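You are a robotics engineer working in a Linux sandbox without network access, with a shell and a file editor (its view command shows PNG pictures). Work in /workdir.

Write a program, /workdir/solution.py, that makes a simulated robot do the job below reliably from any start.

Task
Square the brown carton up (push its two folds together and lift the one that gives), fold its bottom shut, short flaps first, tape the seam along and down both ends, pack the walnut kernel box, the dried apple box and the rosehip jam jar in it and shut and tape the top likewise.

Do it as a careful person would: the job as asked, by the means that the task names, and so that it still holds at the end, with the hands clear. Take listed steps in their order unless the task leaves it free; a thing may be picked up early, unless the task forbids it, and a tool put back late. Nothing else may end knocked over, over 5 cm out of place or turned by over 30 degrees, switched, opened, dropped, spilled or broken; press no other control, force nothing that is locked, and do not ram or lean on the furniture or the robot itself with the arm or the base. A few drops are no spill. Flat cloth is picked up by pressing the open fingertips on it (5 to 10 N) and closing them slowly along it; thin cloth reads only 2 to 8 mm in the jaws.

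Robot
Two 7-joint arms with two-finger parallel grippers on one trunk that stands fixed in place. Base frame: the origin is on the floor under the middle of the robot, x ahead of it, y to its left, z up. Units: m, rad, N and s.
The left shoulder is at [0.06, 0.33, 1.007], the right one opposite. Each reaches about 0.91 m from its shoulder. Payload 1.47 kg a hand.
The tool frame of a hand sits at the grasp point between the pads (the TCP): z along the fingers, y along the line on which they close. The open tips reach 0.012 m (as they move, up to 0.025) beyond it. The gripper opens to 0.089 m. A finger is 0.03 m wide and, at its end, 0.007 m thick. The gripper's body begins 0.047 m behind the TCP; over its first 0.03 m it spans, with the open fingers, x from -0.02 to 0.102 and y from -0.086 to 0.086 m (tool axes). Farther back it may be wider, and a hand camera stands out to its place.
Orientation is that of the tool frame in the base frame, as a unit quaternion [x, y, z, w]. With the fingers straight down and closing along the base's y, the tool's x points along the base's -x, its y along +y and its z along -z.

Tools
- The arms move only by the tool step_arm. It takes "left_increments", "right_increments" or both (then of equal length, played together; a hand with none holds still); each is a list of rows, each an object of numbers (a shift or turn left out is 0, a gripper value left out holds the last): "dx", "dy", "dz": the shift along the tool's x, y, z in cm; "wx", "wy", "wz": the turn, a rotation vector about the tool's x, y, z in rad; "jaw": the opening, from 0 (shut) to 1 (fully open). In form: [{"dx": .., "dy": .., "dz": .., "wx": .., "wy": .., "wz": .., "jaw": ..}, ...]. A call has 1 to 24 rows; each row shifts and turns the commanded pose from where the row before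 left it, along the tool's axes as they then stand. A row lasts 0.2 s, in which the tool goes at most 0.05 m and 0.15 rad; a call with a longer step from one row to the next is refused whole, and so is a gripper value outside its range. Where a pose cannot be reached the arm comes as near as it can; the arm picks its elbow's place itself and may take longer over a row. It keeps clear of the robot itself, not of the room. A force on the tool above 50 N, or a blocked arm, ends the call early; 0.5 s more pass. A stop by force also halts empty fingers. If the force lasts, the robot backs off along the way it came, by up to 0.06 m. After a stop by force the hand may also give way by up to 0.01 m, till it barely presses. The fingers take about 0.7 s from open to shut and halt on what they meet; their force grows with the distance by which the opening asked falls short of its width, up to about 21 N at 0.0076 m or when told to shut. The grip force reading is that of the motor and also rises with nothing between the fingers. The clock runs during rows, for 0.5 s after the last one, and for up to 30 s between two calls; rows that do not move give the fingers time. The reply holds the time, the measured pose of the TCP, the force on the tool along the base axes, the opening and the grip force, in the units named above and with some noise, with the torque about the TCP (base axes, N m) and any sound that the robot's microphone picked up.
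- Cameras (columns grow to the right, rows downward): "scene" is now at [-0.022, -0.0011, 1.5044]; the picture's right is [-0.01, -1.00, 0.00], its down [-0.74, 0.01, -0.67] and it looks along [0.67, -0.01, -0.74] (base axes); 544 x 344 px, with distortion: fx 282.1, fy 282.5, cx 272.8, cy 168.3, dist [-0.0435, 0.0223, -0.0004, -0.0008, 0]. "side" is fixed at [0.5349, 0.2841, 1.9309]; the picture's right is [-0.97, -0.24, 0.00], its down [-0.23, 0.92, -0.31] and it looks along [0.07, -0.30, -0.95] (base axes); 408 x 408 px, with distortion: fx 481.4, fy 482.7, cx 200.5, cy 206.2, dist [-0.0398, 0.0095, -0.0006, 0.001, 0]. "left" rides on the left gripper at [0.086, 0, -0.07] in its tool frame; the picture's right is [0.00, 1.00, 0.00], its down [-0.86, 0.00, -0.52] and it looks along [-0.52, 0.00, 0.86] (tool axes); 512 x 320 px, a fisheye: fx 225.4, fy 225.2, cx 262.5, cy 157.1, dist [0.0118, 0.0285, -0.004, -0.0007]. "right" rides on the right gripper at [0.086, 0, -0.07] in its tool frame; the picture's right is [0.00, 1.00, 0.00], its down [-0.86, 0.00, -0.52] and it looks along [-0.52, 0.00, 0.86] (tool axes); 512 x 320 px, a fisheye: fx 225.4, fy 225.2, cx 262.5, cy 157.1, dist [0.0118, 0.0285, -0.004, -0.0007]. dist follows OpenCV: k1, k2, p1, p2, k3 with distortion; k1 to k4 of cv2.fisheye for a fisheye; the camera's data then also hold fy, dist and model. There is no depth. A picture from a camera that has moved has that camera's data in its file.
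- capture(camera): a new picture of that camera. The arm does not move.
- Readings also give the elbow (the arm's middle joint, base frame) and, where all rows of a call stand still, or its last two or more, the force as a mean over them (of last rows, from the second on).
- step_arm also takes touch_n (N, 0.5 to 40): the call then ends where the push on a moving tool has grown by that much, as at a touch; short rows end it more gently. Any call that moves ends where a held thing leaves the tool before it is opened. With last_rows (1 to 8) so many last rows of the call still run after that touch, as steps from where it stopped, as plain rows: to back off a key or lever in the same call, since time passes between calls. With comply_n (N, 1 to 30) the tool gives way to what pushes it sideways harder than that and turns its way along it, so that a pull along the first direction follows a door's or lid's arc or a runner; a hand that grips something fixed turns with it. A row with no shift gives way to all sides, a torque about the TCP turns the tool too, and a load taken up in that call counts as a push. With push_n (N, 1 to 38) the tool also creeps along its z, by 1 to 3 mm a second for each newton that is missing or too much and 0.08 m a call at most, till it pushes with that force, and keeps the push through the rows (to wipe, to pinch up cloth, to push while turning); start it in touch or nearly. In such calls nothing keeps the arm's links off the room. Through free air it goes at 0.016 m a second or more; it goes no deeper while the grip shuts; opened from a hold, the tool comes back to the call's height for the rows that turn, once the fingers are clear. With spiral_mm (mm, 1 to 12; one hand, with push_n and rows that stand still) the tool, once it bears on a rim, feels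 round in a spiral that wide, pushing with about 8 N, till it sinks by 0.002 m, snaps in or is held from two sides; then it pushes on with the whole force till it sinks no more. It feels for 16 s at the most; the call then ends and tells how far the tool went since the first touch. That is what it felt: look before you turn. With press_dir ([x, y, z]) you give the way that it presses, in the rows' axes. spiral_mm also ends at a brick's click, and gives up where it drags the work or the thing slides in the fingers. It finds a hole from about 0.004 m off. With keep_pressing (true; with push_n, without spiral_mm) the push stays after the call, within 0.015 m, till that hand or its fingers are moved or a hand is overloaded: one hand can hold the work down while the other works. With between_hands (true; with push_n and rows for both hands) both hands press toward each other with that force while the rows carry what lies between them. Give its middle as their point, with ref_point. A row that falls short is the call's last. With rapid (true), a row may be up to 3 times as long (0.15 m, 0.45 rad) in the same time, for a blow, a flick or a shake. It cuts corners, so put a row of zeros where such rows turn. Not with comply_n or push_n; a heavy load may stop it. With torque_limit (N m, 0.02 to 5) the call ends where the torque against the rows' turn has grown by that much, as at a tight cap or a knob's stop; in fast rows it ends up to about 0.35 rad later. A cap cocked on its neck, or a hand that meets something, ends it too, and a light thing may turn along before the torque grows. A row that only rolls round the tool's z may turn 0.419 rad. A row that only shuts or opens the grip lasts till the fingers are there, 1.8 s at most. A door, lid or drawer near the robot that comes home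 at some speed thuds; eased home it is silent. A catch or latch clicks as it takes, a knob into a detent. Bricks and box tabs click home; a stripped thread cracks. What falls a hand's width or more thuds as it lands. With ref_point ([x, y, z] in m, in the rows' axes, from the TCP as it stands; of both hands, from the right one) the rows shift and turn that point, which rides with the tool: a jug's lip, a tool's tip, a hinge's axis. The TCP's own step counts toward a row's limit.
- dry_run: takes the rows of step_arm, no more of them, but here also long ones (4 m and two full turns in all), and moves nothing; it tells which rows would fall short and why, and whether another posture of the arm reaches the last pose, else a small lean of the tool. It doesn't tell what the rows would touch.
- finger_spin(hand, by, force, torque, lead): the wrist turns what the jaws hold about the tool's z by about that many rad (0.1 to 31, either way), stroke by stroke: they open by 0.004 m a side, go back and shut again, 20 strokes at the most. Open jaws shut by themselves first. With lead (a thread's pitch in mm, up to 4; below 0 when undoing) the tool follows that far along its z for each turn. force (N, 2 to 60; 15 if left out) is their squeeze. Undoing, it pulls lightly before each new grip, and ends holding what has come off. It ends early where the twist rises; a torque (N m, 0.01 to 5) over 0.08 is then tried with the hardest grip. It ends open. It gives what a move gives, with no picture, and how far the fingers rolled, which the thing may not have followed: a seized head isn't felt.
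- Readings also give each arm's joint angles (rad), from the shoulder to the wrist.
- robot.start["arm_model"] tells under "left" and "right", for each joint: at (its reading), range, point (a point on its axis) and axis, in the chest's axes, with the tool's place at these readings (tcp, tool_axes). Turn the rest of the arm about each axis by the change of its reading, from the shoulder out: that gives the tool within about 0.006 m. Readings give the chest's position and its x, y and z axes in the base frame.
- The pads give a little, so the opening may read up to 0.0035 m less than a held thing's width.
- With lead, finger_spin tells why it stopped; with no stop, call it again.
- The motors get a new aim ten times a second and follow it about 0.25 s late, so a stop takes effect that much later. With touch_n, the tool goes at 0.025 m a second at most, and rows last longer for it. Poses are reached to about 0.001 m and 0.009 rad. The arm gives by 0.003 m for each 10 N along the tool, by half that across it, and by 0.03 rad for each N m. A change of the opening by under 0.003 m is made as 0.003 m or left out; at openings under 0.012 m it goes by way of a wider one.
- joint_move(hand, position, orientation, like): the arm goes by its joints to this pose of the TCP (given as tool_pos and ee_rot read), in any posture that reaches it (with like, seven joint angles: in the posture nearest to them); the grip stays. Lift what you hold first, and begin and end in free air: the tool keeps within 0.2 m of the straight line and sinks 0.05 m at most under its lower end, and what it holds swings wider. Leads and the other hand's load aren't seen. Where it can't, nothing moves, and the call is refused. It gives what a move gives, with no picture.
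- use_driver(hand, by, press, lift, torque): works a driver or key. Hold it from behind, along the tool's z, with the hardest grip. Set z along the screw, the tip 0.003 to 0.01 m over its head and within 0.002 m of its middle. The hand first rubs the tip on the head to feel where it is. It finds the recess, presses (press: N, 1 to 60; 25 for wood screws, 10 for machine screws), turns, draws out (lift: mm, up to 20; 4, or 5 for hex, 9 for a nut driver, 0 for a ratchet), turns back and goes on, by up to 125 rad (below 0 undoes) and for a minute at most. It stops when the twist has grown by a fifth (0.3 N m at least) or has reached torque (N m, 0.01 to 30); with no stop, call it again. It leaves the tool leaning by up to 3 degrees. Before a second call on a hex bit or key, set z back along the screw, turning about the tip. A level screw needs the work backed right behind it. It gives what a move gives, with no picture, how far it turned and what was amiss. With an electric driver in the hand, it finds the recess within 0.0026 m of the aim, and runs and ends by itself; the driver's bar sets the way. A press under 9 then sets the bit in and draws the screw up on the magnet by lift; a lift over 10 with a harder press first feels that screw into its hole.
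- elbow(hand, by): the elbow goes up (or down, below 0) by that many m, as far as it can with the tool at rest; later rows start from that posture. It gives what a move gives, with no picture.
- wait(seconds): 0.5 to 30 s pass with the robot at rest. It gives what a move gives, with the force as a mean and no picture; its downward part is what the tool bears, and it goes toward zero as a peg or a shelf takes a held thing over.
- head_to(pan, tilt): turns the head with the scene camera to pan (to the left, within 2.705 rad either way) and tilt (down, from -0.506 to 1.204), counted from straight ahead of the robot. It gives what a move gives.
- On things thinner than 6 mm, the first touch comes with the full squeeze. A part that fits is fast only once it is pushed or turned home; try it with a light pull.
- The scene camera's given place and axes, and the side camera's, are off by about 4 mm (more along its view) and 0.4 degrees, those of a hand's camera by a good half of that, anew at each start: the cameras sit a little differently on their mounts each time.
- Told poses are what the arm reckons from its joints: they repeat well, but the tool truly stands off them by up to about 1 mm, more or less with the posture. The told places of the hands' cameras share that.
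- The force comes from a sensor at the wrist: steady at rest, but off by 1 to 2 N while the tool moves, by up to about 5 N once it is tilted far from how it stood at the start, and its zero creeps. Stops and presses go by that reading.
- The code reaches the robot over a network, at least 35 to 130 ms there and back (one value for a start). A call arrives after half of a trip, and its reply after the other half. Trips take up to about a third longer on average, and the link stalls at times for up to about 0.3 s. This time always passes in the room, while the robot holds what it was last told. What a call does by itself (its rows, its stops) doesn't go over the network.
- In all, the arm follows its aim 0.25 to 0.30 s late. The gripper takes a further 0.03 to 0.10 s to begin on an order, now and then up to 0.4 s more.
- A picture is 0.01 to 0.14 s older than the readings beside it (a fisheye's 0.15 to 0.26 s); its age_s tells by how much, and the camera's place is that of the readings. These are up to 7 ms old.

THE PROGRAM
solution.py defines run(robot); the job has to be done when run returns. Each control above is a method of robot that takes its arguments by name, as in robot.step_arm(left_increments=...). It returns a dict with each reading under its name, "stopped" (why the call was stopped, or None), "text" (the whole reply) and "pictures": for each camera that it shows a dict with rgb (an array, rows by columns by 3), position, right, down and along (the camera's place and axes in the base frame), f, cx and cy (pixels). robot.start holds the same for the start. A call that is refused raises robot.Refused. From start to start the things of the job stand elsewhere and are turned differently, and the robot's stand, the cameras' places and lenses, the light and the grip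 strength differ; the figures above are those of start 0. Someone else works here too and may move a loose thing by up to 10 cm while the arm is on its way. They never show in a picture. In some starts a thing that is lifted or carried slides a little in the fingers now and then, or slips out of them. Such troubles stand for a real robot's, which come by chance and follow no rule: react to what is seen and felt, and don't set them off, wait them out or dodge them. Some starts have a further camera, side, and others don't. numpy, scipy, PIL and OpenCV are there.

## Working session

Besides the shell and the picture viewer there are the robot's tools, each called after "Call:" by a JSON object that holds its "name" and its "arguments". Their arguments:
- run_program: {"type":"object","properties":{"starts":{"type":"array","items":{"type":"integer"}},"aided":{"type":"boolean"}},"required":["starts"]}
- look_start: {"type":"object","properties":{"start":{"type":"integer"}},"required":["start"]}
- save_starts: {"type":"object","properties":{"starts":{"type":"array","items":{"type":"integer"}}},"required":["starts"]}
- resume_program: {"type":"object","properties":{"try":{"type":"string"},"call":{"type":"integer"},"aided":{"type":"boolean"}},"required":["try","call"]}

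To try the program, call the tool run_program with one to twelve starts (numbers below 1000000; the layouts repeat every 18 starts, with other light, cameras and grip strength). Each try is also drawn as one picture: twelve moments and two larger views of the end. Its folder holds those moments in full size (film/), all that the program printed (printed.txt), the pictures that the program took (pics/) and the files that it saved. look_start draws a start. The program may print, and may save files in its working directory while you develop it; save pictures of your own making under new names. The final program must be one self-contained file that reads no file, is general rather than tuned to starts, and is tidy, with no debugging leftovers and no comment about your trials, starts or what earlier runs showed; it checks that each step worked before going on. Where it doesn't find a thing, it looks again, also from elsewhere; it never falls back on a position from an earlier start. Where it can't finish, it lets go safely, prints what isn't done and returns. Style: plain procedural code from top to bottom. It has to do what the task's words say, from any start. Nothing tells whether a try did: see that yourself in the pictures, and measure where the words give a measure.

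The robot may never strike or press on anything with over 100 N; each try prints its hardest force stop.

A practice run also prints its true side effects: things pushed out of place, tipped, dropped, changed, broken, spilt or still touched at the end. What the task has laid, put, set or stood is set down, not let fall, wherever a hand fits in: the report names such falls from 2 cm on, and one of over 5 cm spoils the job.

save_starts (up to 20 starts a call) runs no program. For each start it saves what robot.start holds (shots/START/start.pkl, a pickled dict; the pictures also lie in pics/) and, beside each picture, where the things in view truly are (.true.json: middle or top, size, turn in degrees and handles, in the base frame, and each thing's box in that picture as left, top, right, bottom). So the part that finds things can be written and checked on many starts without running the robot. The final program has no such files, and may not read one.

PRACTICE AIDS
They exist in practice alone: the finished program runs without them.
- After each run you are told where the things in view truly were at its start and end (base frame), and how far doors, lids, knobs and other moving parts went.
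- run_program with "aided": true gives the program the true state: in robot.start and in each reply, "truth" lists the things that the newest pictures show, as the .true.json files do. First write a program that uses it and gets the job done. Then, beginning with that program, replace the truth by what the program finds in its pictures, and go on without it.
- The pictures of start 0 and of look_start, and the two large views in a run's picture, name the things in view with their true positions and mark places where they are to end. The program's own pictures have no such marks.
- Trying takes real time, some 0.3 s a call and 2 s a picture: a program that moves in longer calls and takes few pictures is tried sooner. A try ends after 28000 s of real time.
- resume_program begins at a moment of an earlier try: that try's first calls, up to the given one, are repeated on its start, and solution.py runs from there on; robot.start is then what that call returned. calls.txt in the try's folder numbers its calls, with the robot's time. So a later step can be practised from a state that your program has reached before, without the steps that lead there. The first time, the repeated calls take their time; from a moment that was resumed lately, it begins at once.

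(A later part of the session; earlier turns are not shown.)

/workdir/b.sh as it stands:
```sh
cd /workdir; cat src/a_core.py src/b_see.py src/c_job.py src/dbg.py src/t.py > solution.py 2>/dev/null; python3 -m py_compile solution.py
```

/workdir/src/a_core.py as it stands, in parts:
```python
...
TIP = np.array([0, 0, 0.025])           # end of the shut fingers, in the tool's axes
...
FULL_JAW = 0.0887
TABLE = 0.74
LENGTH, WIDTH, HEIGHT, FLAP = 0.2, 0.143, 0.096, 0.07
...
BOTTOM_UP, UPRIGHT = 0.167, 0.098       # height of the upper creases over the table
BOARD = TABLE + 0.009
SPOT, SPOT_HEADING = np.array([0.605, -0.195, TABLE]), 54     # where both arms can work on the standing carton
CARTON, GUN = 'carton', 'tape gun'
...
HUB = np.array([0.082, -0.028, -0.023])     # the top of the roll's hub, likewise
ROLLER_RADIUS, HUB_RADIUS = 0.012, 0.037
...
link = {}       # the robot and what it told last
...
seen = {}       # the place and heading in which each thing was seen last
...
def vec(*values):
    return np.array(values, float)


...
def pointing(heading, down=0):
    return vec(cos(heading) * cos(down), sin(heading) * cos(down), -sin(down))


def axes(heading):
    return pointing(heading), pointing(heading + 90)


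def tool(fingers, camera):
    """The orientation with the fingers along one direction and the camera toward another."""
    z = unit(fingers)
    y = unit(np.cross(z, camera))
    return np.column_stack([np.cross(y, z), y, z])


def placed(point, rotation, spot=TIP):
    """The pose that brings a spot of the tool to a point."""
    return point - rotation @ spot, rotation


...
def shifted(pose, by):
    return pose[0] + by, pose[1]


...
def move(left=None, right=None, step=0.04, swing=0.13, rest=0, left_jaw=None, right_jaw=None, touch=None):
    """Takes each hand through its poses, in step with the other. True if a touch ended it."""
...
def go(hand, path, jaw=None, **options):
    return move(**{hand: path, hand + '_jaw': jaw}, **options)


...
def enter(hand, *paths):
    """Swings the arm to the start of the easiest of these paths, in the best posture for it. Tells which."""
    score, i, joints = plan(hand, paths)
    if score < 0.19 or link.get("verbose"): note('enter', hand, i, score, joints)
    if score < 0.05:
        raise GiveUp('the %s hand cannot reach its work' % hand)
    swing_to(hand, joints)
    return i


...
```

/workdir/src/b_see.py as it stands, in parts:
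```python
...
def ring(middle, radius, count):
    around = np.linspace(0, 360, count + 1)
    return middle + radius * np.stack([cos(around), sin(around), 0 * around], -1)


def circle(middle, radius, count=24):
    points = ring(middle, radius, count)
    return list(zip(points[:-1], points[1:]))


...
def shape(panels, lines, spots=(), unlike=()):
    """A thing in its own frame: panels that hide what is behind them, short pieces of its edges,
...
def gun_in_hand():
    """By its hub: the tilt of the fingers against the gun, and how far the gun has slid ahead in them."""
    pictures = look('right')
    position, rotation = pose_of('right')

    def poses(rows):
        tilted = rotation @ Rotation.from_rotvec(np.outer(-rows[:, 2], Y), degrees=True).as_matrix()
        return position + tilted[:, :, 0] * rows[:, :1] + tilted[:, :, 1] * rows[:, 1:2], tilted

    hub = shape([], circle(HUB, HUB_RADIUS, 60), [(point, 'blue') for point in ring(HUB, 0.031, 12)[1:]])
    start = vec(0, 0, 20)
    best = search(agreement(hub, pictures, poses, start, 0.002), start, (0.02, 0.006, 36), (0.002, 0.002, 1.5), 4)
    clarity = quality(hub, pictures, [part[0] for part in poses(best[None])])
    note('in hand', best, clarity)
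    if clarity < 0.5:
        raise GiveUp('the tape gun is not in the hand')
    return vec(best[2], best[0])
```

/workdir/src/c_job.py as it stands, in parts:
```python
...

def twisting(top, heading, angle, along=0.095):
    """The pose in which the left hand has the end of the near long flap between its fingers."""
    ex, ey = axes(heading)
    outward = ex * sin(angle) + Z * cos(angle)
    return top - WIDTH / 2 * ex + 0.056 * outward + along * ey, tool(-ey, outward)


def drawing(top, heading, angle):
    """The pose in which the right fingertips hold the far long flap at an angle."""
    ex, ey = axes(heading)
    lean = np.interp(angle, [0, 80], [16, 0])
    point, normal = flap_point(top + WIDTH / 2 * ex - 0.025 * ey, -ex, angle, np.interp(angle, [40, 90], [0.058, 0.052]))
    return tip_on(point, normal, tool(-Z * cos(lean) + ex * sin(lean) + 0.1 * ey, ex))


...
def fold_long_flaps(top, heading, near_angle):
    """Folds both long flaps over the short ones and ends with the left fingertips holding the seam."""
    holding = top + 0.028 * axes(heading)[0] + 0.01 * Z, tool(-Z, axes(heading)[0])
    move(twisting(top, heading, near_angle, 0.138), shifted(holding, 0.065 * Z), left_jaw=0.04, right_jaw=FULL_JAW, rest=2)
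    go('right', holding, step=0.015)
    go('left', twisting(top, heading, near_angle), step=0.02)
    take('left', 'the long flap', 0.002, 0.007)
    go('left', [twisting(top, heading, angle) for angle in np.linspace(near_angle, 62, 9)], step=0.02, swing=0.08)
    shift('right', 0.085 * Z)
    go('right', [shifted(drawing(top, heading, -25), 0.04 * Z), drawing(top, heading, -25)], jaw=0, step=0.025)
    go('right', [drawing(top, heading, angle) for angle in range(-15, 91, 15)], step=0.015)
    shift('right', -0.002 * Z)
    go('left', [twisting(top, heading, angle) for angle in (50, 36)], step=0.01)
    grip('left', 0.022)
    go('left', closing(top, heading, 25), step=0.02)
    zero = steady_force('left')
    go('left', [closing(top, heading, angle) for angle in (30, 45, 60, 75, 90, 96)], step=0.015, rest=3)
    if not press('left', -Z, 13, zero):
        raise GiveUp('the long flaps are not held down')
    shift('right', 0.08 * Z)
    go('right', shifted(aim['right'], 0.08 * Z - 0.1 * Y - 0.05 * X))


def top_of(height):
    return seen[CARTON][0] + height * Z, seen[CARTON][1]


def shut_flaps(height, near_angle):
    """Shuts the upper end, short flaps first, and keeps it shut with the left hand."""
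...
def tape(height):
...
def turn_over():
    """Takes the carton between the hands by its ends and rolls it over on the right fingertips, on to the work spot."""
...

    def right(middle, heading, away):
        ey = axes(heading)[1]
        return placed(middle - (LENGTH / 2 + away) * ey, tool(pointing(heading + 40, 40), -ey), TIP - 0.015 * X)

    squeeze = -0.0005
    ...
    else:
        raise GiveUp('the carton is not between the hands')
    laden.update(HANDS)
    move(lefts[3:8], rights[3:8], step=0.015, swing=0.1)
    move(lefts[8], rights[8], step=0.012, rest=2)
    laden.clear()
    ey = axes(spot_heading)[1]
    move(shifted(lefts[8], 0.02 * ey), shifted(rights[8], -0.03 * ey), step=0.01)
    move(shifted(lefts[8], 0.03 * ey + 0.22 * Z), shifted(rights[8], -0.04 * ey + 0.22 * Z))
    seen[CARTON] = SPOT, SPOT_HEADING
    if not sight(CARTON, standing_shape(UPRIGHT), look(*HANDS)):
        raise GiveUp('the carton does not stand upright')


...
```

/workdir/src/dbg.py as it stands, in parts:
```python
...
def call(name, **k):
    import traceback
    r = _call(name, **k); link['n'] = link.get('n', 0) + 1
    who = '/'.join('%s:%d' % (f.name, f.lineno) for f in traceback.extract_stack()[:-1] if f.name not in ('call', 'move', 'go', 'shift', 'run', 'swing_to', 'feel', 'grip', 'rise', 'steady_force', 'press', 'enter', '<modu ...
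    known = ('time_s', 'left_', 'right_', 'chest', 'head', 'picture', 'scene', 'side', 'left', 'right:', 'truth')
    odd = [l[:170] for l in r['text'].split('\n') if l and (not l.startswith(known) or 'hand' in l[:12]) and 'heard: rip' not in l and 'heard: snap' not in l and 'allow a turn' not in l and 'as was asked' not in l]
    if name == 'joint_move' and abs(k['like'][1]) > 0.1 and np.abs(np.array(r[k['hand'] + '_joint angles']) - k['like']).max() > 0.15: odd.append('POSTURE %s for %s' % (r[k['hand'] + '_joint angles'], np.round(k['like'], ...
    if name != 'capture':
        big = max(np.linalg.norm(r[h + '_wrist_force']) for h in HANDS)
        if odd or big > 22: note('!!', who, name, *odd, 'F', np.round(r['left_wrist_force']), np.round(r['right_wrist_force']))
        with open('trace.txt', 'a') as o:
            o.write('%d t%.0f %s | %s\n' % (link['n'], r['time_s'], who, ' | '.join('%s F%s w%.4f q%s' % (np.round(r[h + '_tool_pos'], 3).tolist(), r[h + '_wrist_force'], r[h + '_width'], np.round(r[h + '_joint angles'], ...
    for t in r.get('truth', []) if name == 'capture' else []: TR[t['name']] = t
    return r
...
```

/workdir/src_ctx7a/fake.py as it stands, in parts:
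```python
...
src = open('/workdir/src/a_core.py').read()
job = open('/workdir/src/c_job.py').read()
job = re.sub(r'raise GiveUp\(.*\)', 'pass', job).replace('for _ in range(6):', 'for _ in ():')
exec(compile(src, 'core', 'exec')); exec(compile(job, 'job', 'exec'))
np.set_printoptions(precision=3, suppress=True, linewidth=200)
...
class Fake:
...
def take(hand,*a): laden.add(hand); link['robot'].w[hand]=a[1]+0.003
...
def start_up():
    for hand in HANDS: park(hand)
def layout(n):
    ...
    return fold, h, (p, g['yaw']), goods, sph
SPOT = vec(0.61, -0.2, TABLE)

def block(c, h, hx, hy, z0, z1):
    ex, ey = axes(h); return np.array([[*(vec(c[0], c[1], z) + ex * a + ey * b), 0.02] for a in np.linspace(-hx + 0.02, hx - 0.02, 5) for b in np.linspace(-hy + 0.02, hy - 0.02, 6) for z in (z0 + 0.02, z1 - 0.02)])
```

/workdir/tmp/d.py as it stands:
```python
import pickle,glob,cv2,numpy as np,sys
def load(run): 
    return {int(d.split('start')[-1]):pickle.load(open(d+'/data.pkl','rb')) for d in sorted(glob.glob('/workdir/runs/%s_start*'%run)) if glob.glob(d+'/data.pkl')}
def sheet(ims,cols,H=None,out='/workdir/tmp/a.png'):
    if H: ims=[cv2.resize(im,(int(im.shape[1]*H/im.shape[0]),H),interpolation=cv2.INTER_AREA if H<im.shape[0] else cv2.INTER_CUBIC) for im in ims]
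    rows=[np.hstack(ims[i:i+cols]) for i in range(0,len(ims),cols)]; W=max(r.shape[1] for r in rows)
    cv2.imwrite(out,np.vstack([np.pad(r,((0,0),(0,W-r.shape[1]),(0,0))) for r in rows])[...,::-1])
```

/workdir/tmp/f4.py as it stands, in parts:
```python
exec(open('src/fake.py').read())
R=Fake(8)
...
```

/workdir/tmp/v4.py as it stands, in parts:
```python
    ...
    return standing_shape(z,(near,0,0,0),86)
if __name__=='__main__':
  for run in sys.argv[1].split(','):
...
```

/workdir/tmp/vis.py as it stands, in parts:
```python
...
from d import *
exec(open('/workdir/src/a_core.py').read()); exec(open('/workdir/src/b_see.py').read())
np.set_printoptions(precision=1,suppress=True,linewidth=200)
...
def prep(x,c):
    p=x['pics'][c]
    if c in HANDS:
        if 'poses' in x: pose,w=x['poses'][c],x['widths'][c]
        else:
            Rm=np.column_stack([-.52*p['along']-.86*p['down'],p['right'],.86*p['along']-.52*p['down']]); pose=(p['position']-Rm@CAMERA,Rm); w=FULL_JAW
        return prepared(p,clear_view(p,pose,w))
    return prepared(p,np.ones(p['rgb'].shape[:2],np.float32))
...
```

Call:
{"name": "run_program", "arguments": {"starts": [43,44], "aided": true}}

```text
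start 43: the program ran to its end; ended at 377 s after 207 calls; force stops 0; side effects: none; picture: runs/062_start43/film.png
truly, at the start (base frame, m): brown carton middle [0.662, -0.178, 0.742], turned -85.0 degrees; walnut kernel box middle [0.816, 0.161, 0.769], turned 102.0 degrees; brown carton inside top [0.62, -0.181, 0.813], turned -85.0 degrees; dried apple box middle [0.909, 0.181, 0.767], turned 108.0 degrees; rosehip jam jar middle [0.726, 0.142, 0.781], turned 112.0 degrees; brown carton front bottom flap middle [0.579, -0.185, 0.742], turned to 0.0 degrees (shut 90.0, open 0.0); brown carton left bottom flap middle [0.58, -0.155, 0.748], turned to 0.0 degrees (shut 90.0, open 0.0); brown carton back bottom flap middle [0.591, -0.324, 0.751], turned to 0.0 degrees (shut 90.0, open 0.0); brown carton left wall middle [0.66, -0.148, 0.748], turned to 2.0 degrees (shut 90.0, open 0.0); brown carton back wall middle [0.675, -0.317, 0.751], turned to 178.0 degrees (shut 90.0, open 0.0)
truly, at the end (base frame, m): brown carton middle [0.578, -0.262, 0.859], turned -39.0 degrees; walnut kernel box middle [0.816, 0.161, 0.769], turned 102.0 degrees; brown carton inside top [0.623, -0.206, 0.901], turned -39.0 degrees; dried apple box middle [0.909, 0.181, 0.767], turned 108.0 degrees; rosehip jam jar middle [0.726, 0.142, 0.781], turned 112.0 degrees; brown carton left bottom flap middle [0.573, -0.167, 0.903], turned to 89.8 degrees (shut 90.0, open 0.0); brown carton right bottom flap middle [0.678, -0.249, 0.903], turned to 89.8 degrees (shut 90.0, open 0.0); brown carton left wall middle [0.547, -0.144, 0.859], turned to 87.6 degrees (shut 90.0, open 0.0); brown carton back bottom flap middle [0.651, -0.182, 0.907], turned to 90.2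 degrees (shut 90.0, open 0.0); brown carton front bottom flap middle [0.601, -0.234, 0.907], turned to 90.2 degrees (shut 90.0, open 0.0); brown carton right wall middle [0.705, -0.272, 0.859], turned to 87.6 degrees (shut 90.0, open 0.0); brown carton back wall middle [0.673, -0.154, 0.859], turned to 92.4 degrees (shut 90.0, open 0.0); brown carton left top flap middle [0.547, -0.144, 0.779], turned to 0.0 degrees (shut 90.0, open 0.0); brown carton right top flap middle [0.704, -0.272, 0.779], turned to -0.0 degrees (shut 90.0, open 0.0); brown carton front top flap middle [0.578, -0.262, 0.775], turned to 0.6 degrees (shut 90.0, open 0.0); brown carton back top flap middle [0.672, -0.155, 0.775], turned to 1.8 degrees (shut 90.0, open 0.0)
truly, parts that move: brown carton front bottom flap turns from 90 (shut) to 0 (open) degrees: 0 at the start, -1.5 to 90.3 on the way, 90.2 at the end; brown carton left bottom flap turns from 90 (shut) to 0 (open) degrees: 0 at the start, 0 to 103 on the way, 89.8 at the end; brown carton back bottom flap turns from 90 (shut) to 0 (open) degrees: 0 at the start, -1.6 to 90.4 on the way, 90.2 at the end; brown carton left wall turns from 90 (shut) to 0 (open) degrees: 2 at the start, 2 to 135 on the way, 87.6 at the end; brown carton back wall turns from 90 (shut) to 0 (open) degrees: 178 at the start, 45 to 178 on the way, 92.4 at the end; brown carton back top flap turns from 90 (shut) to 0 (open) degrees: 0 at the start, 0 to 3.1 on the way, 1.8 at the end; brown carton front top flap turns from 90 (shut) to 0 (open) degrees: 0 at the start, -1.2 to 1.3 on the way, 0.6 at the end; brown carton left top flap turns from 90 (shut) to 0 (open) degrees: 0 at the start, 0 to 0 on the way, 0 at the end
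#125 in hand [0.0000 0.0008 13.6] 1.6
#131 in hand [0.0118 0.0000 39.5] 1.5
#138 in hand [0.0000 0.0020 13.1] 1.7
#178 !! whole_job:1391/tape:1192/put_gun_back:1167 joint_move POSTURE [-1.78, 0.538, 2.22, 2.004, 1.81, 0.185, 0.22] for [-1.48  0.77  2.14  1.93  1.88 -0.08 -0.07] F [0.0000 -0.0000 1.000] [0.0000 0.0000 -4.0]
#179 !! whole_job:1391/tape:1192/put_gun_back:1167 joint_move POSTURE [-1.672, 0.499, 1.972, 1.862, 1.614, 0.431, -0.075] for [-1.49  0.74  2.    1.87  1.37  0.18 -0.04] F [0.0000 0.0000 1.000] [-0.0000 0.0000 -5.0]
#202 enter right 0 -1 None
Trying again, because the right hand cannot reach its work.
#205 enter right 0 -1 None
Trying again, because the right hand cannot reach its work.
#206 enter right 0 -1 None
Trying again, because the right hand cannot reach its work.
#207 enter right 0 -1 None
#207 GIVEUP the right hand cannot reach its work

start 44: the program ran to its end; ended at 241 s after 136 calls; force stops 0; side effects: parcel back bottom is still touched; parcel front bottom is still touched; parcel gun is still touched; picture: runs/062_start44/film.png
truly, at the start (base frame, m): brown carton middle [0.632, -0.267, 0.742], turned -62.0 degrees; walnut kernel box middle [0.71, 0.067, 0.769], turned 35.0 degrees; brown carton inside top [0.594, -0.286, 0.813], turned -62.0 degrees; dried apple box middle [0.765, -0.011, 0.767], turned 40.0 degrees; rosehip jam jar middle [0.658, 0.142, 0.781], turned 45.0 degrees; brown carton front bottom flap middle [0.557, -0.306, 0.742], turned to 0.0 degrees (shut 90.0, open 0.0); brown carton left bottom flap middle [0.547, -0.277, 0.748], turned to 0.0 degrees (shut 90.0, open 0.0); brown carton back bottom flap middle [0.622, -0.429, 0.751], turned to 0.0 degrees (shut 90.0,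 open 0.0); brown carton left wall middle [0.618, -0.24, 0.748], turned to 2.0 degrees (shut 90.0, open 0.0); brown carton back wall middle [0.697, -0.39, 0.751], turned to 178.0 degrees (shut 90.0, open 0.0); brown carton left top flap middle [0.688, -0.203, 0.748], turned to 0.0 degrees (shut 90.0, open 0.0); brown carton front top flap middle [0.706, -0.228, 0.742], turned to 0.0 degrees (shut 90.0, open 0.0); produce board middle [0.712, 0.064, 0.744], turned 35.0 degrees; brown carton back top flap middle [0.771, -0.352, 0.751], turned to 0.0 degrees (shut 90.0, open 0.0); blue tape gun middle [0.731, -0.63, 0.769], turned 18.0 degrees
truly, at the end (base frame, m): brown carton middle [0.569, -0.27, 0.859], turned -45.0 degrees; walnut kernel box middle [0.71, 0.067, 0.769], turned 35.0 degrees; brown carton inside top [0.619, -0.219, 0.901], turned -45.0 degrees; dried apple box middle [0.765, -0.011, 0.767], turned 40.0 degrees; rosehip jam jar middle [0.658, 0.142, 0.781], turned 45.0 degrees; brown carton left bottom flap middle [0.574, -0.175, 0.903], turned to 90.0 degrees (shut 90.0, open 0.0); brown carton left wall middle [0.549, -0.149, 0.859], turned to 87.7 degrees (shut 90.0, open 0.0); blue tape gun middle [0.758, -0.494, 0.887], turned 46.0 degrees; brown carton front bottom flap middle [0.594, -0.244, 0.907], turned to 90.3 degrees (shut 90.0, open 0.0); brown carton back bottom flap middle [0.649, -0.197, 0.907], turned to 90.3 degrees (shut 90.0, open 0.0); brown carton back wall middle [0.674, -0.172, 0.859], turned to 92.3 degrees (shut 90.0, open 0.0); brown carton left top flap middle [0.549, -0.149, 0.779], turned to 0.0 degrees (shut 90.0, open 0.0); brown carton right bottom flap middle [0.669, -0.267, 0.903], turned to 90.0 degrees (shut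 90.0, open 0.0); brown carton front top flap middle [0.569, -0.27, 0.775], turned to -0.1 degrees (shut 90.0, open 0.0); brown carton back top flap middle [0.673, -0.173, 0.775], turned to 2.2 degrees (shut 90.0, open 0.0); brown carton right wall middle [0.693, -0.293, 0.859], turned to 87.7 degrees (shut 90.0, open 0.0)
truly, parts that move: brown carton front bottom flap turns from 90 (shut) to 0 (open) degrees: 0 at the start, -1.5 to 90.3 on the way, 90.3 at the end; brown carton left bottom flap turns from 90 (shut) to 0 (open) degrees: 0 at the start, 0 to 102 on the way, 90 at the end; brown carton back bottom flap turns from 90 (shut) to 0 (open) degrees: 0 at the start, -1.6 to 90.3 on the way, 90.3 at the end; brown carton left wall turns from 90 (shut) to 0 (open) degrees: 2 at the start, 2 to 135 on the way, 87.7 at the end; brown carton back wall turns from 90 (shut) to 0 (open) degrees: 178 at the start, 45 to 178 on the way, 92.3 at the end; brown carton left top flap turns from 90 (shut) to 0 (open) degrees: 0 at the start, 0 to 0 on the way, 0 at the end; brown carton front top flap turns from 90 (shut) to 0 (open) degrees: 0 at the start, -0.8 to 0.9 on the way, -0.1 at the end; brown carton back top flap turns from 90 (shut) to 0 (open) degrees: 0 at the start, -1 to 2.7 on the way, 2.2 at the end
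#127 in hand [-0.0165 -0.0055 57.3] 1.082
#134 in hand [0.0115 -0.0005 40.1] 1.7
#136 GIVEUP the tape gun did not meet the table
```

```bash
cd /workdir && grep -hE "see|UNSEEN" runs/062_start44/trace.txt | grep '^#' | cut -c1-150; grep -hE "see|UNSEEN" runs/062_start43/trace.txt | grep '^#' | tail -9 | cut -c1-150; python3 -c "
import sys; sys.path.insert(0,'tmp')
from d import *
D=load('062'); ims=[]
for s in (44,43):
  for x in D[s]:
    if 'in_hand' in x['tag'] or 'check_tape' in x['tag']: ims+=[p['rgb'] for p in x['pics'].values()]
sheet(ims,4,250)
"
```

```text
#14 see survey carton (0.645 -0.265 27) q0.36 moved 74 err 13 -4 -1.1 
#14 see survey tape gun (0.693 -0.650 12) q1.06 moved 131 err 1 12 -6.0 
#14 see survey walnut kernel box (0.724 0.070 31) q0.93 moved 80 err 14 -5 -4.2 
#14 see survey dried apple box (0.780 -0.009 38) q0.83 moved 167 err 13 -8 -2.3 
#14 see survey rosehip jam jar (0.666 0.145 0) q0.82 moved 64 err 8 4 -0.0 
#18 see square_up/find carton (0.631 -0.267 28) q0.40 moved 14 err -1 1 -0.3 
#27 see square_up/push_folds/confirm carton (0.631 -0.269 27) q0.29 moved 2 err -1 -1 -0.9 
#61 see square_up carton (0.645 -0.270 0) q0.37 moved 10  lw=87
#66 see stand_carton/confirm carton (0.647 -0.271 1) q0.34 moved 2 err -3 4 1.0 lw=87
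#77 see stand_carton carton (0.602 -0.194 54) q0.28 moved 4 err -3 3 -0.3 lw=85
#86 see shut_flaps/confirm carton (0.604 -0.193 54) q0.30 moved 3 err -1 2 0.0 lw=85
#93 see shut_flaps carton (0.616 -0.203 52) q0.28 moved 15 err -2 4 0.8 lb=52 lw=87 rb=50
#114 see shut_flaps carton (0.618 -0.221 45) q0.36 moved 18 err -1 2 0.1 bb=90 fb=90 lb=90 lw=88 rb=90
#118 see tape/take_gun/find tape gun (0.693 -0.660 19) q1.62 moved 10  
#123 see tape/take_gun/confirm tape gun (0.692 -0.660 18) q1.55 moved 1 err -2 2 0.1 
#66 see stand_carton/confirm carton (0.655 -0.169 1) q0.38 moved 7 err 3 2 0.0 lw=87
#77 see stand_carton carton (0.610 -0.194 53) q0.31 moved 5 err 4 -1 -1.1 lw=84
#86 see shut_flaps/confirm carton (0.607 -0.198 53) q0.28 moved 5 err -1 -1 -0.8 lw=84
#93 see shut_flaps carton (0.626 -0.204 52) q0.24 moved 21 err 4 -1 0.4 lb=52 lw=87 rb=50
#113 see shut_flaps carton (0.624 -0.206 50) q0.28 moved 3 err 1 -0 -0.3 bb=90 bt=3 fb=90 lb=90 lw=88 rb=90
#117 see tape/take_gun/find tape gun (0.642 -0.556 -5) q1.56 moved 24  
#121 see tape/take_gun/confirm tape gun (0.642 -0.558 -5) q1.43 moved 2 err -1 2 -1.1 
#140 see tape carton (0.629 -0.207 50) q0.42 moved 5 err 3 -3 0.3 bb=90 bt=3 fb=90 lb=90 lw=88 rb=90
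#197 see tape/check_tape carton (0.627 -0.207 50) q0.23 moved 2 err 2 -1 -1.0 bb=90 fb=90 lb=90 lw=88 rb=90
```

View /workdir/tmp/a.png

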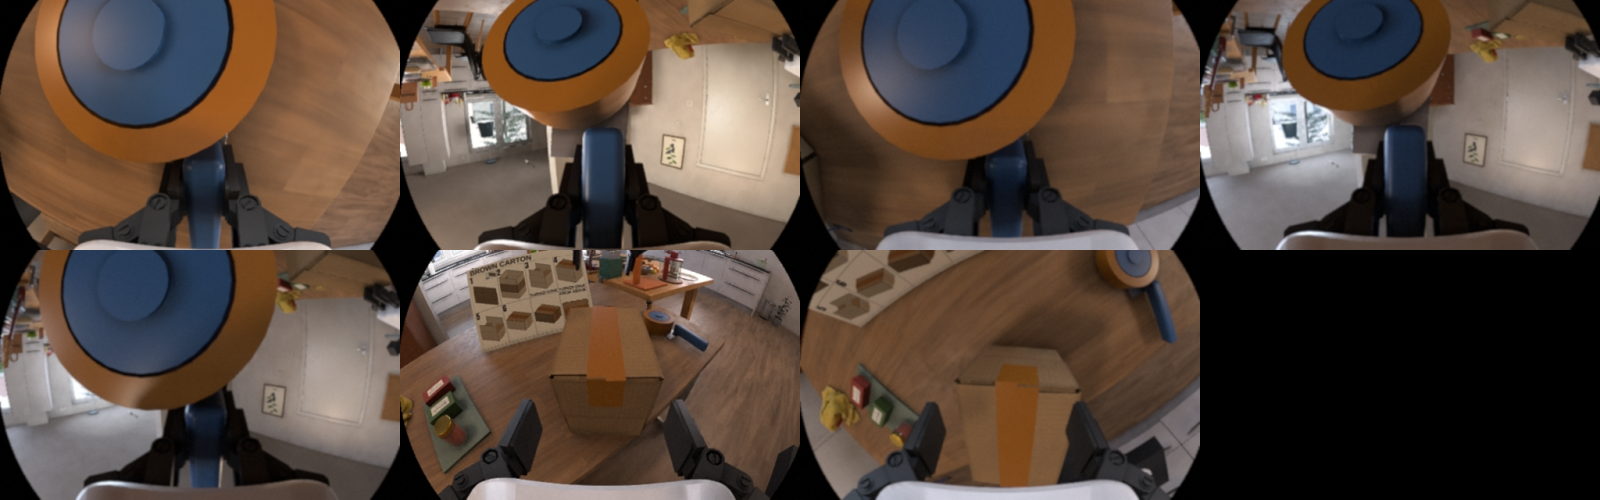

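```bash
cd /workdir && python3 - <<'E'
def edit(p,*pairs):
    s=open(p).read()
    for a,b in pairs:
        assert a in s,a
        s=s.replace(a,b)
    open(p,'w').write(s)
open('tmp/ed.py','w').write('''def edit(p,*pairs):
    p='/workdir/src/'+p; s=open(p).read()
    for a,b in pairs:
        if isinstance(a,tuple): i=s.index(a[0]); a=s[i:s.index(a[1],i)] if a[1] else s[i:]
        assert a in s,a
        s=s.replace(a,b)
    open(p,'w').write(s)
''')
edit('src/b_see.py',("hub = shape([], circle(HUB, HUB_RADIUS, 60), [(point, 'blue') for point in ring(HUB, 0.031, 12)[1:]])",
"""hub = shape([], circle(HUB, HUB_RADIUS, 60), [(point, colour) for radius, colour in ((0.031, 'blue'), (0.045, 'orange'))
                                                  for point in ring(HUB, radius, 12)[1:]],
                [(point, 'blue') for point in ring(HUB, 0.045, 24)[1:]])"""))
edit('src/c_job.py',
("def twisting(top, heading, angle, along=0.095):","def twisting(top, heading, angle, along=0.083):"),
("top + WIDTH / 2 * ex - 0.025 * ey, -ex","top + WIDTH / 2 * ex, -ex"),
('''    """Folds both long flaps over the short ones and ends with the left fingertips holding the seam."""
    holding = top + 0.028 * axes(heading)[0] + 0.01 * Z, tool(-Z, axes(heading)[0])
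    move(twisting(top, heading, near_angle, 0.138), shifted(holding, 0.065 * Z), left_jaw=0.04, right_jaw=FULL_JAW, rest=2)
    go('right', holding, step=0.015)
    go('left', twisting(top, heading, near_angle), step=0.02)
    take('left', 'the long flap', 0.002, 0.007)
''','''    """Draws the carton back to the work spot by the near long flap, and folds both long flaps over the short ones.

    Ends with the left fingertips holding the seam.
    """
    holding = SPOT + (top[2] - TABLE + 0.01) * Z + 0.028 * axes(SPOT_HEADING)[0], tool(-Z, axes(SPOT_HEADING)[0])
    move(twisting(top, heading, near_angle, 0.138), shifted(holding, 0.085 * Z - 0.015 * X), left_jaw=0.04, right_jaw=FULL_JAW, rest=2)
    go('left', twisting(top, heading, near_angle), step=0.02)
    take('left', 'the long flap', 0.002, 0.007)
    seen[CARTON] = SPOT, SPOT_HEADING
    top, heading = top_of(top[2] - TABLE)
    go('left', twisting(top, heading, near_angle), step=0.005, swing=0.03, rest=1)
    go('right', [shifted(holding, 0.06 * Z), holding], step=0.015)
'''),
('''    def right(middle, heading, away):
        ey = axes(heading)[1]
        return placed(middle - (LENGTH / 2 + away) * ey, tool(pointing(heading + 40, 40), -ey), TIP - 0.015 * X)
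''','''    def right(middle, heading, away, down):
        ey = axes(heading)[1]
        return placed(middle - (LENGTH / 2 + away) * ey, tool(pointing(heading, down) + 0.565 * ey, -ey), TIP - 0.015 * X)
'''),
('''    rights = [right(start + 0.15 * Z, heading, 0.04), right(start, heading, 0.025), right(start, heading, squeeze)] \\
        + [right(high, spot_heading, squeeze)] * 5 + [right(end, spot_heading, squeeze)]
    enter('right', rights)
''','''    ways = [[right(start + 0.13 * Z - 0.05 * axes(heading)[0], heading, 0.025, down), right(start, heading, 0.025, down),
             right(start, heading, squeeze, down)] + [right(high, spot_heading, squeeze, down)] * 5
            + [right(end, spot_heading, squeeze, down)] for down in (47, 33)]
    rights = ways[enter('right', *ways)]
'''),
("shifted(rights[8], -0.04 * ey + 0.22 * Z))","shifted(rights[8], -0.03 * ey - 0.06 * axes(spot_heading)[0] + 0.2 * Z))"),
)
edit('src/fake.py',("exec(compile(job, 'job', 'exec'))","exec(open('/workdir/src/b_see.py').read()); exec(compile(job, 'job', 'exec'))"),
("SPOT = vec(0.61, -0.2, TABLE)\n","""def look(*a): return []
def sight(*a): return True
def quiet(*a, **k): pass
"""))
E
cat > tmp/f5.py <<'E'
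exec(open('src/fake.py').read())
def note(*a):
    if a[0]=='enter': SC.append('%s%.2f'%(a[1][0],a[3]))
def report(R,*tag):
    miss={}
    for e in R.log:
        if e['miss']>1e-3 or e['lim']<0.03 or e['gap']<0.005 or e['low']<0.01: k=e['who']+e['h'][0]+('M' if e['miss']>1e-3 else 'L%d'%e['j'] if e['lim']<0.03 else 'G' if e['gap']<.005 else 'T'); miss[k]=max(miss.get(k,-1),round(e['miss'] if e['miss']>1e-3 else -e['lim'] if e['lim']<.03 else -e['gap'],3))
    print(*tag,*SC,{k:float(v) for k,v in miss.items()})
fold,h,gun,goods,things=layout(8)
if __name__=='__main__':
  z,near=((BOTTOM_UP,0),(UPRIGHT,-39))[int(sys.argv[1])]
  for dx,dy,h in [(0,0,54),(.02,0,52),(-.015,0,54),(0,.02,54),(0,-.025,52),(0,0,47),(0,0,58),(.015,-.015,48),(.02,-.015,55)]:
    SC=[]; R=Fake(8); start_up(); R.log=[]; pl=SPOT+vec(dx,dy,0); seen.update({CARTON:(pl,h),GUN:gun})
    try:
        shut_flaps(z,near); seen[CARTON]=pl,h; tape(z)
        if z>.1: turn_over()
    except Exception as e: SC.append(repr(e)[:40])
    report(R,z,dx,dy,h)
E
python3 tmp/f5.py 0 > tmp/o1 & python3 tmp/f5.py 1; wait; cat tmp/o1
cat > tmp/v5.py <<'E'
exec(open('tmp/vis.py').read())
def note(*a): print(*[np.round(x,3).tolist() if not isinstance(x,str) else x for x in a])
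for run in sys.argv[1].split(','):
  for s,v in load(run).items():
    for x in v:
        if 'in_hand' in x['tag']:
            look=lambda c:[prep(x,c)]; pose_of=lambda h:x['poses'][h]
            try: gun_in_hand()
            except GiveUp: pass
E
python3 tmp/v5.py 062
```

```text
0.098 0 0 54 l0.11 r0.97 TypeError("block() missing 4 required po {}
0.098 0.02 0 52 l0.16 r0.99 TypeError("block() missing 4 required po {}
0.098 -0.015 0 54 l0.07 r0.95 TypeError("block() missing 4 required po {}
0.098 0 0.02 54 l0.08 r0.97 TypeError("block() missing 4 required po {}
0.098 0 -0.025 52 l0.16 r0.96 TypeError("block() missing 4 required po {}
0.098 0 0 47 l0.15 r0.94 TypeError("block() missing 4 required po {}
0.098 0 0 58 l0.08 r0.98 TypeError("block() missing 4 required po {}
0.098 0.015 -0.015 48 l0.16 r0.97 TypeError("block() missing 4 required po {}
0.098 0.02 -0.015 55 l0.17 r0.98 TypeError("block() missing 4 required po {}
0.167 0 0 54 l0.27 r0.92 TypeError("block() missing 4 required po {}
0.167 0.02 0 52 l0.27 r0.84 TypeError("block() missing 4 required po {}
0.167 -0.015 0 54 l0.23 r0.89 TypeError("block() missing 4 required po {}
0.167 0 0.02 54 l0.23 r0.92 TypeError("block() missing 4 required po {}
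0.167 0 -0.025 52 l0.26 r0.91 TypeError("block() missing 4 required po {}
0.167 0 0 47 l0.27 r0.89 TypeError("block() missing 4 required po {}
0.167 0 0 58 l0.22 r0.85 TypeError("block() missing 4 required po {}
0.167 0.015 -0.015 48 l0.30 r0.91 TypeError("block() missing 4 required po {}
0.167 0.02 -0.015 55 l0.28 r0.77 TypeError("block() missing 4 required po {}
in hand [-0.0, 0.001, 13.625] 1.532
in hand [0.012, -0.0, 39.5] 1.571
in hand [-0.0, 0.002, 13.625] 1.432
in hand [0.0, 0.0, 11.938] 1.595
in hand [0.012, -0.0, 40.062] 1.679
```

```bash
cd /workdir && sed -i 's/^def block(c, h/def blob(c, h/' src/fake.py; python3 tmp/f5.py 0 > tmp/o1 & python3 tmp/f5.py 1; wait; cat tmp/o1
```

```text
0.098 0 0 54 l0.11 r0.97 r0.97 r0.62 r0.70 r0.27 r0.62 r1.03 l0.42 {}
0.098 0.02 0 52 l0.16 r0.99 r0.97 r0.62 r0.70 r0.24 r0.62 r1.05 l0.46 {}
0.098 -0.015 0 54 l0.07 r0.95 r0.97 r0.62 r0.70 r0.23 r0.62 r1.01 l0.39 {}
0.098 0 0.02 54 l0.08 r0.97 r0.97 r0.62 r0.70 r0.22 r0.62 r1.04 l0.39 {}
0.098 0 -0.025 52 l0.16 r0.96 r0.97 r0.62 r0.70 r0.29 r0.62 r1.02 l0.46 {}
0.098 0 0 47 l0.15 r0.94 r0.97 r0.62 r0.70 r0.14 r0.62 r1.01 l0.44 {}
0.098 0 0 58 l0.08 r0.98 r0.97 r0.62 r0.70 r0.31 r0.62 r1.04 l0.46 {}
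0.098 0.015 -0.015 48 l0.16 r0.97 r0.97 r0.62 r0.70 r0.21 r0.62 r1.04 l0.49 {}
0.098 0.02 -0.015 55 l0.17 r0.98 r0.97 r0.62 r0.70 r0.37 r0.62 r1.04 l0.48 {}
0.167 0 0 54 l0.27 r0.92 r0.97 r0.62 r0.70 r0.24 r0.62 r0.97 l0.58 l0.12 r0.73 {}
0.167 0.02 0 52 l0.27 r0.84 r0.97 r0.62 r0.70 r0.22 r0.62 r0.90 l0.58 l0.19 r0.65 {}
0.167 -0.015 0 54 l0.23 r0.89 r0.97 r0.62 r0.70 r0.20 r0.62 r0.94 l0.57 l0.08 r0.83 {}
0.167 0 0.02 54 l0.23 r0.92 r0.97 r0.62 r0.70 r0.20 r0.62 r0.97 l0.55 l0.11 r0.78 {}
0.167 0 -0.025 52 l0.26 r0.91 r0.97 r0.62 r0.70 r0.21 r0.62 r0.96 l0.58 l0.18 r0.75 {}
0.167 0 0 47 l0.27 r0.89 r0.97 r0.62 r0.70 r0.22 r0.62 r0.95 l0.61 l0.21 r0.86 {}
0.167 0 0 58 l0.22 r0.85 r0.97 r0.62 r0.70 r0.28 r0.62 r0.98 l0.61 l0.05 r0.54 {}
0.167 0.015 -0.015 48 l0.30 r0.91 r0.97 r0.62 r0.70 r0.25 r0.62 r0.98 l0.63 l0.21 r0.81 {}
0.167 0.02 -0.015 55 l0.28 r0.77 r0.97 r0.62 r0.70 r0.15 r0.62 r0.89 l0.58 l0.18 r0.43 {}
```

```bash
cd /workdir && python3 - <<'E'
exec(open('tmp/ed.py').read())
edit('a_core.py',("np.array([0.605, -0.195, TABLE])","np.array([0.61, -0.2, TABLE])"),("if score < 0.05:","if score < 0:"),("if score < 0.19 or link.get(\"verbose\")","if score < 0.06 or link.get(\"verbose\")"))
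edit('dbg.py',("odd.append('POSTURE %s for %s' % (r[k['hand'] + '_joint angles'], np.round(k['like'], 2)))","quiet('POSTURE %s for %s' % (r[k['hand'] + '_joint angles'], np.round(k['like'], 2)))"))
E
sh b.sh
```

```text
(no output)
```

Call:
{"name": "run_program", "arguments": {"starts": [43,44], "aided": true}}

```text
start 43: the program ran to its end; ended at 505 s after 259 calls; force stops 0; side effects: parcel back top is still touched; picture: runs/063_start43/film.png
truly, at the start (base frame, m): brown carton middle [0.662, -0.178, 0.742], turned -85.0 degrees; walnut kernel box middle [0.816, 0.161, 0.769], turned 102.0 degrees; brown carton inside top [0.62, -0.181, 0.813], turned -85.0 degrees; dried apple box middle [0.909, 0.181, 0.767], turned 108.0 degrees; rosehip jam jar middle [0.726, 0.142, 0.781], turned 112.0 degrees; brown carton front bottom flap middle [0.579, -0.185, 0.742], turned to 0.0 degrees (shut 90.0, open 0.0); brown carton left bottom flap middle [0.58, -0.155, 0.748], turned to 0.0 degrees (shut 90.0, open 0.0); brown carton back bottom flap middle [0.591, -0.324, 0.751], turned to 0.0 degrees (shut 90.0, open 0.0); brown carton left wall middle [0.66, -0.148, 0.748], turned to 2.0 degrees (shut 90.0, open 0.0); brown carton back wall middle [0.675, -0.317, 0.751], turned to 178.0 degrees (shut 90.0, open 0.0)
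truly, at the end (base frame, m): brown carton middle [0.603, -0.097, 0.796], turned -37.0 degrees; walnut kernel box middle [0.77, 0.168, 0.769], turned 121.0 degrees; brown carton inside top [0.561, -0.153, 0.751], turned -37.0 degrees; dried apple box middle [0.909, 0.181, 0.767], turned 108.0 degrees; rosehip jam jar middle [0.659, -0.097, 0.765], turned -118.0 degrees; brown carton back top flap middle [0.499, -0.245, 0.841], turned to -81.8 degrees (shut 90.0, open 0.0); brown carton back wall middle [0.521, -0.215, 0.79], turned to 92.3 degrees (shut 90.0, open 0.0); brown carton right top flap middle [0.642, -0.22, 0.873], turned to -0.0 degrees (shut 90.0, open 0.0); brown carton right wall middle [0.644, -0.217, 0.793], turned to 87.7 degrees (shut 90.0, open 0.0); brown carton back bottom flap middle [0.544, -0.185, 0.743], turned to 89.6 degrees (shut 90.0, open 0.0); brown carton right bottom flap middle [0.615, -0.195, 0.748], turned to 89.7 degrees (shut 90.0, open 0.0); brown carton front bottom flap middle [0.583, -0.124, 0.746], turned to 89.9 degrees (shut 90.0, open 0.0); brown carton left bottom flap middle [0.511, -0.114, 0.748], turned to 89.6 degrees (shut 90.0, open 0.0); brown carton left top flap middle [0.479, -0.098, 0.873], turned to 0.0 degrees (shut 90.0, open 0.0); brown carton front top flap middle [0.601, -0.1, 0.879], turned to -0.1 degrees (shut 90.0, open 0.0); brown carton left wall middle [0.481, -0.095, 0.793], turned to 87.7 degrees (shut 90.0, open 0.0)
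truly, parts that move: brown carton front bottom flap turns from 90 (shut) to 0 (open) degrees: 0 at the start, -1.5 to 90.3 on the way, 89.9 at the end; brown carton left bottom flap turns from 90 (shut) to 0 (open) degrees: 0 at the start, 0 to 102.6 on the way, 89.6 at the end; brown carton back bottom flap turns from 90 (shut) to 0 (open) degrees: 0 at the start, -1.5 to 90.4 on the way, 89.6 at the end; brown carton left wall turns from 90 (shut) to 0 (open) degrees: 2 at the start, 2 to 135 on the way, 87.7 at the end; brown carton back wall turns from 90 (shut) to 0 (open) degrees: 178 at the start, 45 to 178 on the way, 92.3 at the end; brown carton back top flap turns from 90 (shut) to 0 (open) degrees: 0 at the start, -81.8 to 3.6 on the way, -81.8 at the end; brown carton front top flap turns from 90 (shut) to 0 (open) degrees: 0 at the start, -0.9 to 2 on the way, -0.1 at the end; brown carton left top flap turns from 90 (shut) to 0 (open) degrees: 0 at the start, 0 to 0 on the way, 0 at the end
#126 in hand [0.0000 0.0010 13.8] 1.5
#132 in hand [0.0120 0.0005 39.9] 1.7
#139 in hand [-0.0005 0.0020 13.2] 1.5
#238 pick walnut kernel box 14
#241 see pack_goods/fetch/pick_up/confirm walnut kernel box (0.781 0.174 -73) q1.28 moved 38 err -1 -2 0.4 
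Trying again, because the walnut kernel box is no longer where it was.
#243 !! whole_job:1402/pack_goods:1387/attempt:424/withdraw:411 step_arm left hand out of reach, approached as far as the arm can: row 4 (row 4: the arm is stretched; short by 0.012 m and 0.0 rad) F [0.0000 -0.0000 0.0000] [-0.0000 -2.0 11.0]
#252 pick walnut kernel box 7
Trying again, because the walnut kernel box was missed.
#259 !! whole_job:1402/pack_goods:1387/attempt:424/withdraw:411 step_arm left hand out of reach, approached as far as the arm can: row 4 (row 4: the arm is stretched; short by 0.018 m and 0.0 rad) F [0.0000 0.0000 0.0000] [-1.000 -2.0 10.0]
#259 GIVEUP the left hand cannot reach its place

start 44: the program ran to its end; ended at 489 s after 244 calls; force stops 0; side effects: parcel back top is still touched; picture: runs/063_start44/film.png
truly, at the start (base frame, m): brown carton middle [0.632, -0.267, 0.742], turned -62.0 degrees; walnut kernel box middle [0.71, 0.067, 0.769], turned 35.0 degrees; brown carton inside top [0.594, -0.286, 0.813], turned -62.0 degrees; dried apple box middle [0.765, -0.011, 0.767], turned 40.0 degrees; rosehip jam jar middle [0.658, 0.142, 0.781], turned 45.0 degrees; brown carton front bottom flap middle [0.557, -0.306, 0.742], turned to 0.0 degrees (shut 90.0, open 0.0); brown carton left bottom flap middle [0.547, -0.277, 0.748], turned to 0.0 degrees (shut 90.0, open 0.0); brown carton back bottom flap middle [0.622, -0.429, 0.751], turned to 0.0 degrees (shut 90.0, open 0.0); brown carton left wall middle [0.618, -0.24, 0.748], turned to 2.0 degrees (shut 90.0, open 0.0); brown carton back wall middle [0.697, -0.39, 0.751], turned to 178.0 degrees (shut 90.0, open 0.0); brown carton left top flap middle [0.688, -0.203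, 0.748], turned to 0.0 degrees (shut 90.0, open 0.0); brown carton front top flap middle [0.706, -0.228, 0.742], turned to 0.0 degrees (shut 90.0, open 0.0); produce board middle [0.712, 0.064, 0.744], turned 35.0 degrees; brown carton back top flap middle [0.771, -0.352, 0.751], turned to 0.0 degrees (shut 90.0, open 0.0); blue tape gun middle [0.731, -0.63, 0.769], turned 18.0 degrees
truly, at the end (base frame, m): brown carton middle [0.599, -0.102, 0.794], turned -37.0 degrees; walnut kernel box middle [0.696, 0.087, 0.769], turned 35.0 degrees; brown carton inside top [0.556, -0.158, 0.75], turned -37.0 degrees; dried apple box middle [0.765, -0.012, 0.767], turned 40.0 degrees; rosehip jam jar middle [0.658, 0.142, 0.781], turned 45.0 degrees; brown carton back top flap middle [0.495, -0.25, 0.841], turned to -82.4 degrees (shut 90.0, open 0.0); brown carton back wall middle [0.517, -0.22, 0.79], turned to 92.4 degrees (shut 90.0, open 0.0); brown carton right top flap middle [0.638, -0.224, 0.872], turned to 0.0 degrees (shut 90.0, open 0.0); brown carton right wall middle [0.639, -0.222, 0.792], turned to 87.6 degrees (shut 90.0, open 0.0); brown carton back bottom flap middle [0.539, -0.19, 0.743], turned to 89.8 degrees (shut 90.0, open 0.0); brown carton right bottom flap middle [0.611, -0.201, 0.748], turned to 89.7 degrees (shut 90.0, open 0.0); produce board middle [0.712, 0.064, 0.744], turned 35.0 degrees; brown carton left top flap middle [0.474, -0.102, 0.872], turned to -0.0 degrees (shut 90.0, open 0.0); brown carton front bottom flap middle [0.578, -0.129, 0.745], turned to 89.9 degrees (shut 90.0, open 0.0); brown carton left bottom flap middle [0.506, -0.119, 0.748], turned to 89.7 degrees (shut 90.0, open 0.0); brown carton left wall middle [0.476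, -0.1, 0.792], turned to 87.6 degrees (shut 90.0, open 0.0)
truly, parts that move: brown carton front bottom flap turns from 90 (shut) to 0 (open) degrees: 0 at the start, -1.5 to 90.3 on the way, 89.9 at the end; brown carton left bottom flap turns from 90 (shut) to 0 (open) degrees: 0 at the start, 0 to 103.1 on the way, 89.7 at the end; brown carton back bottom flap turns from 90 (shut) to 0 (open) degrees: 0 at the start, -1.6 to 90.4 on the way, 89.8 at the end; brown carton left wall turns from 90 (shut) to 0 (open) degrees: 2 at the start, 2 to 135 on the way, 87.6 at the end; brown carton back wall turns from 90 (shut) to 0 (open) degrees: 178 at the start, 45 to 178 on the way, 92.4 at the end; brown carton left top flap turns from 90 (shut) to 0 (open) degrees: 0 at the start, 0 to 0 on the way, -0 at the end; brown carton front top flap turns from 90 (shut) to 0 (open) degrees: 0 at the start, -5.4 to 3.7 on the way, 0.5 at the end; brown carton back top flap turns from 90 (shut) to 0 (open) degrees: 0 at the start, -83 to 18.9 on the way, -82.4 at the end
#99 !! whole_job:1399/shut_flaps:1047/fold_long_flaps:1020 step_arm F [-1.000 -2.0 30.0] [-0.0000 3.0 2.0]
#100 !! whole_job:1399/shut_flaps:1047/fold_long_flaps:1021 step_arm stopped in row 3 (right hand): the held thing left the tool; the commanded pose is now the measured one F [-4.0 0.0000 7.0] [0.0000 0.0000 0.0000]
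#127 in hand [0.0000 0.0008 10.8] 1.6
#134 in hand [0.0103 -0.0013 38.9] 1.7
#141 in hand [-0.0015 0.0005 9.1] 1.4
#237 pick walnut kernel box 0
Trying again, because the walnut kernel box was missed.
#244 !! whole_job:1402/pack_goods:1387/attempt:424/withdraw:411 step_arm left hand out of reach, approached as far as the arm can: row 3 (row 3: the arm is stretched; short by 0.03 m and 0.0 rad) F [-0.0000 -1.000 0.0000] [-1.000 -3.0 11.0]
#244 GIVEUP the left hand cannot reach its place
```

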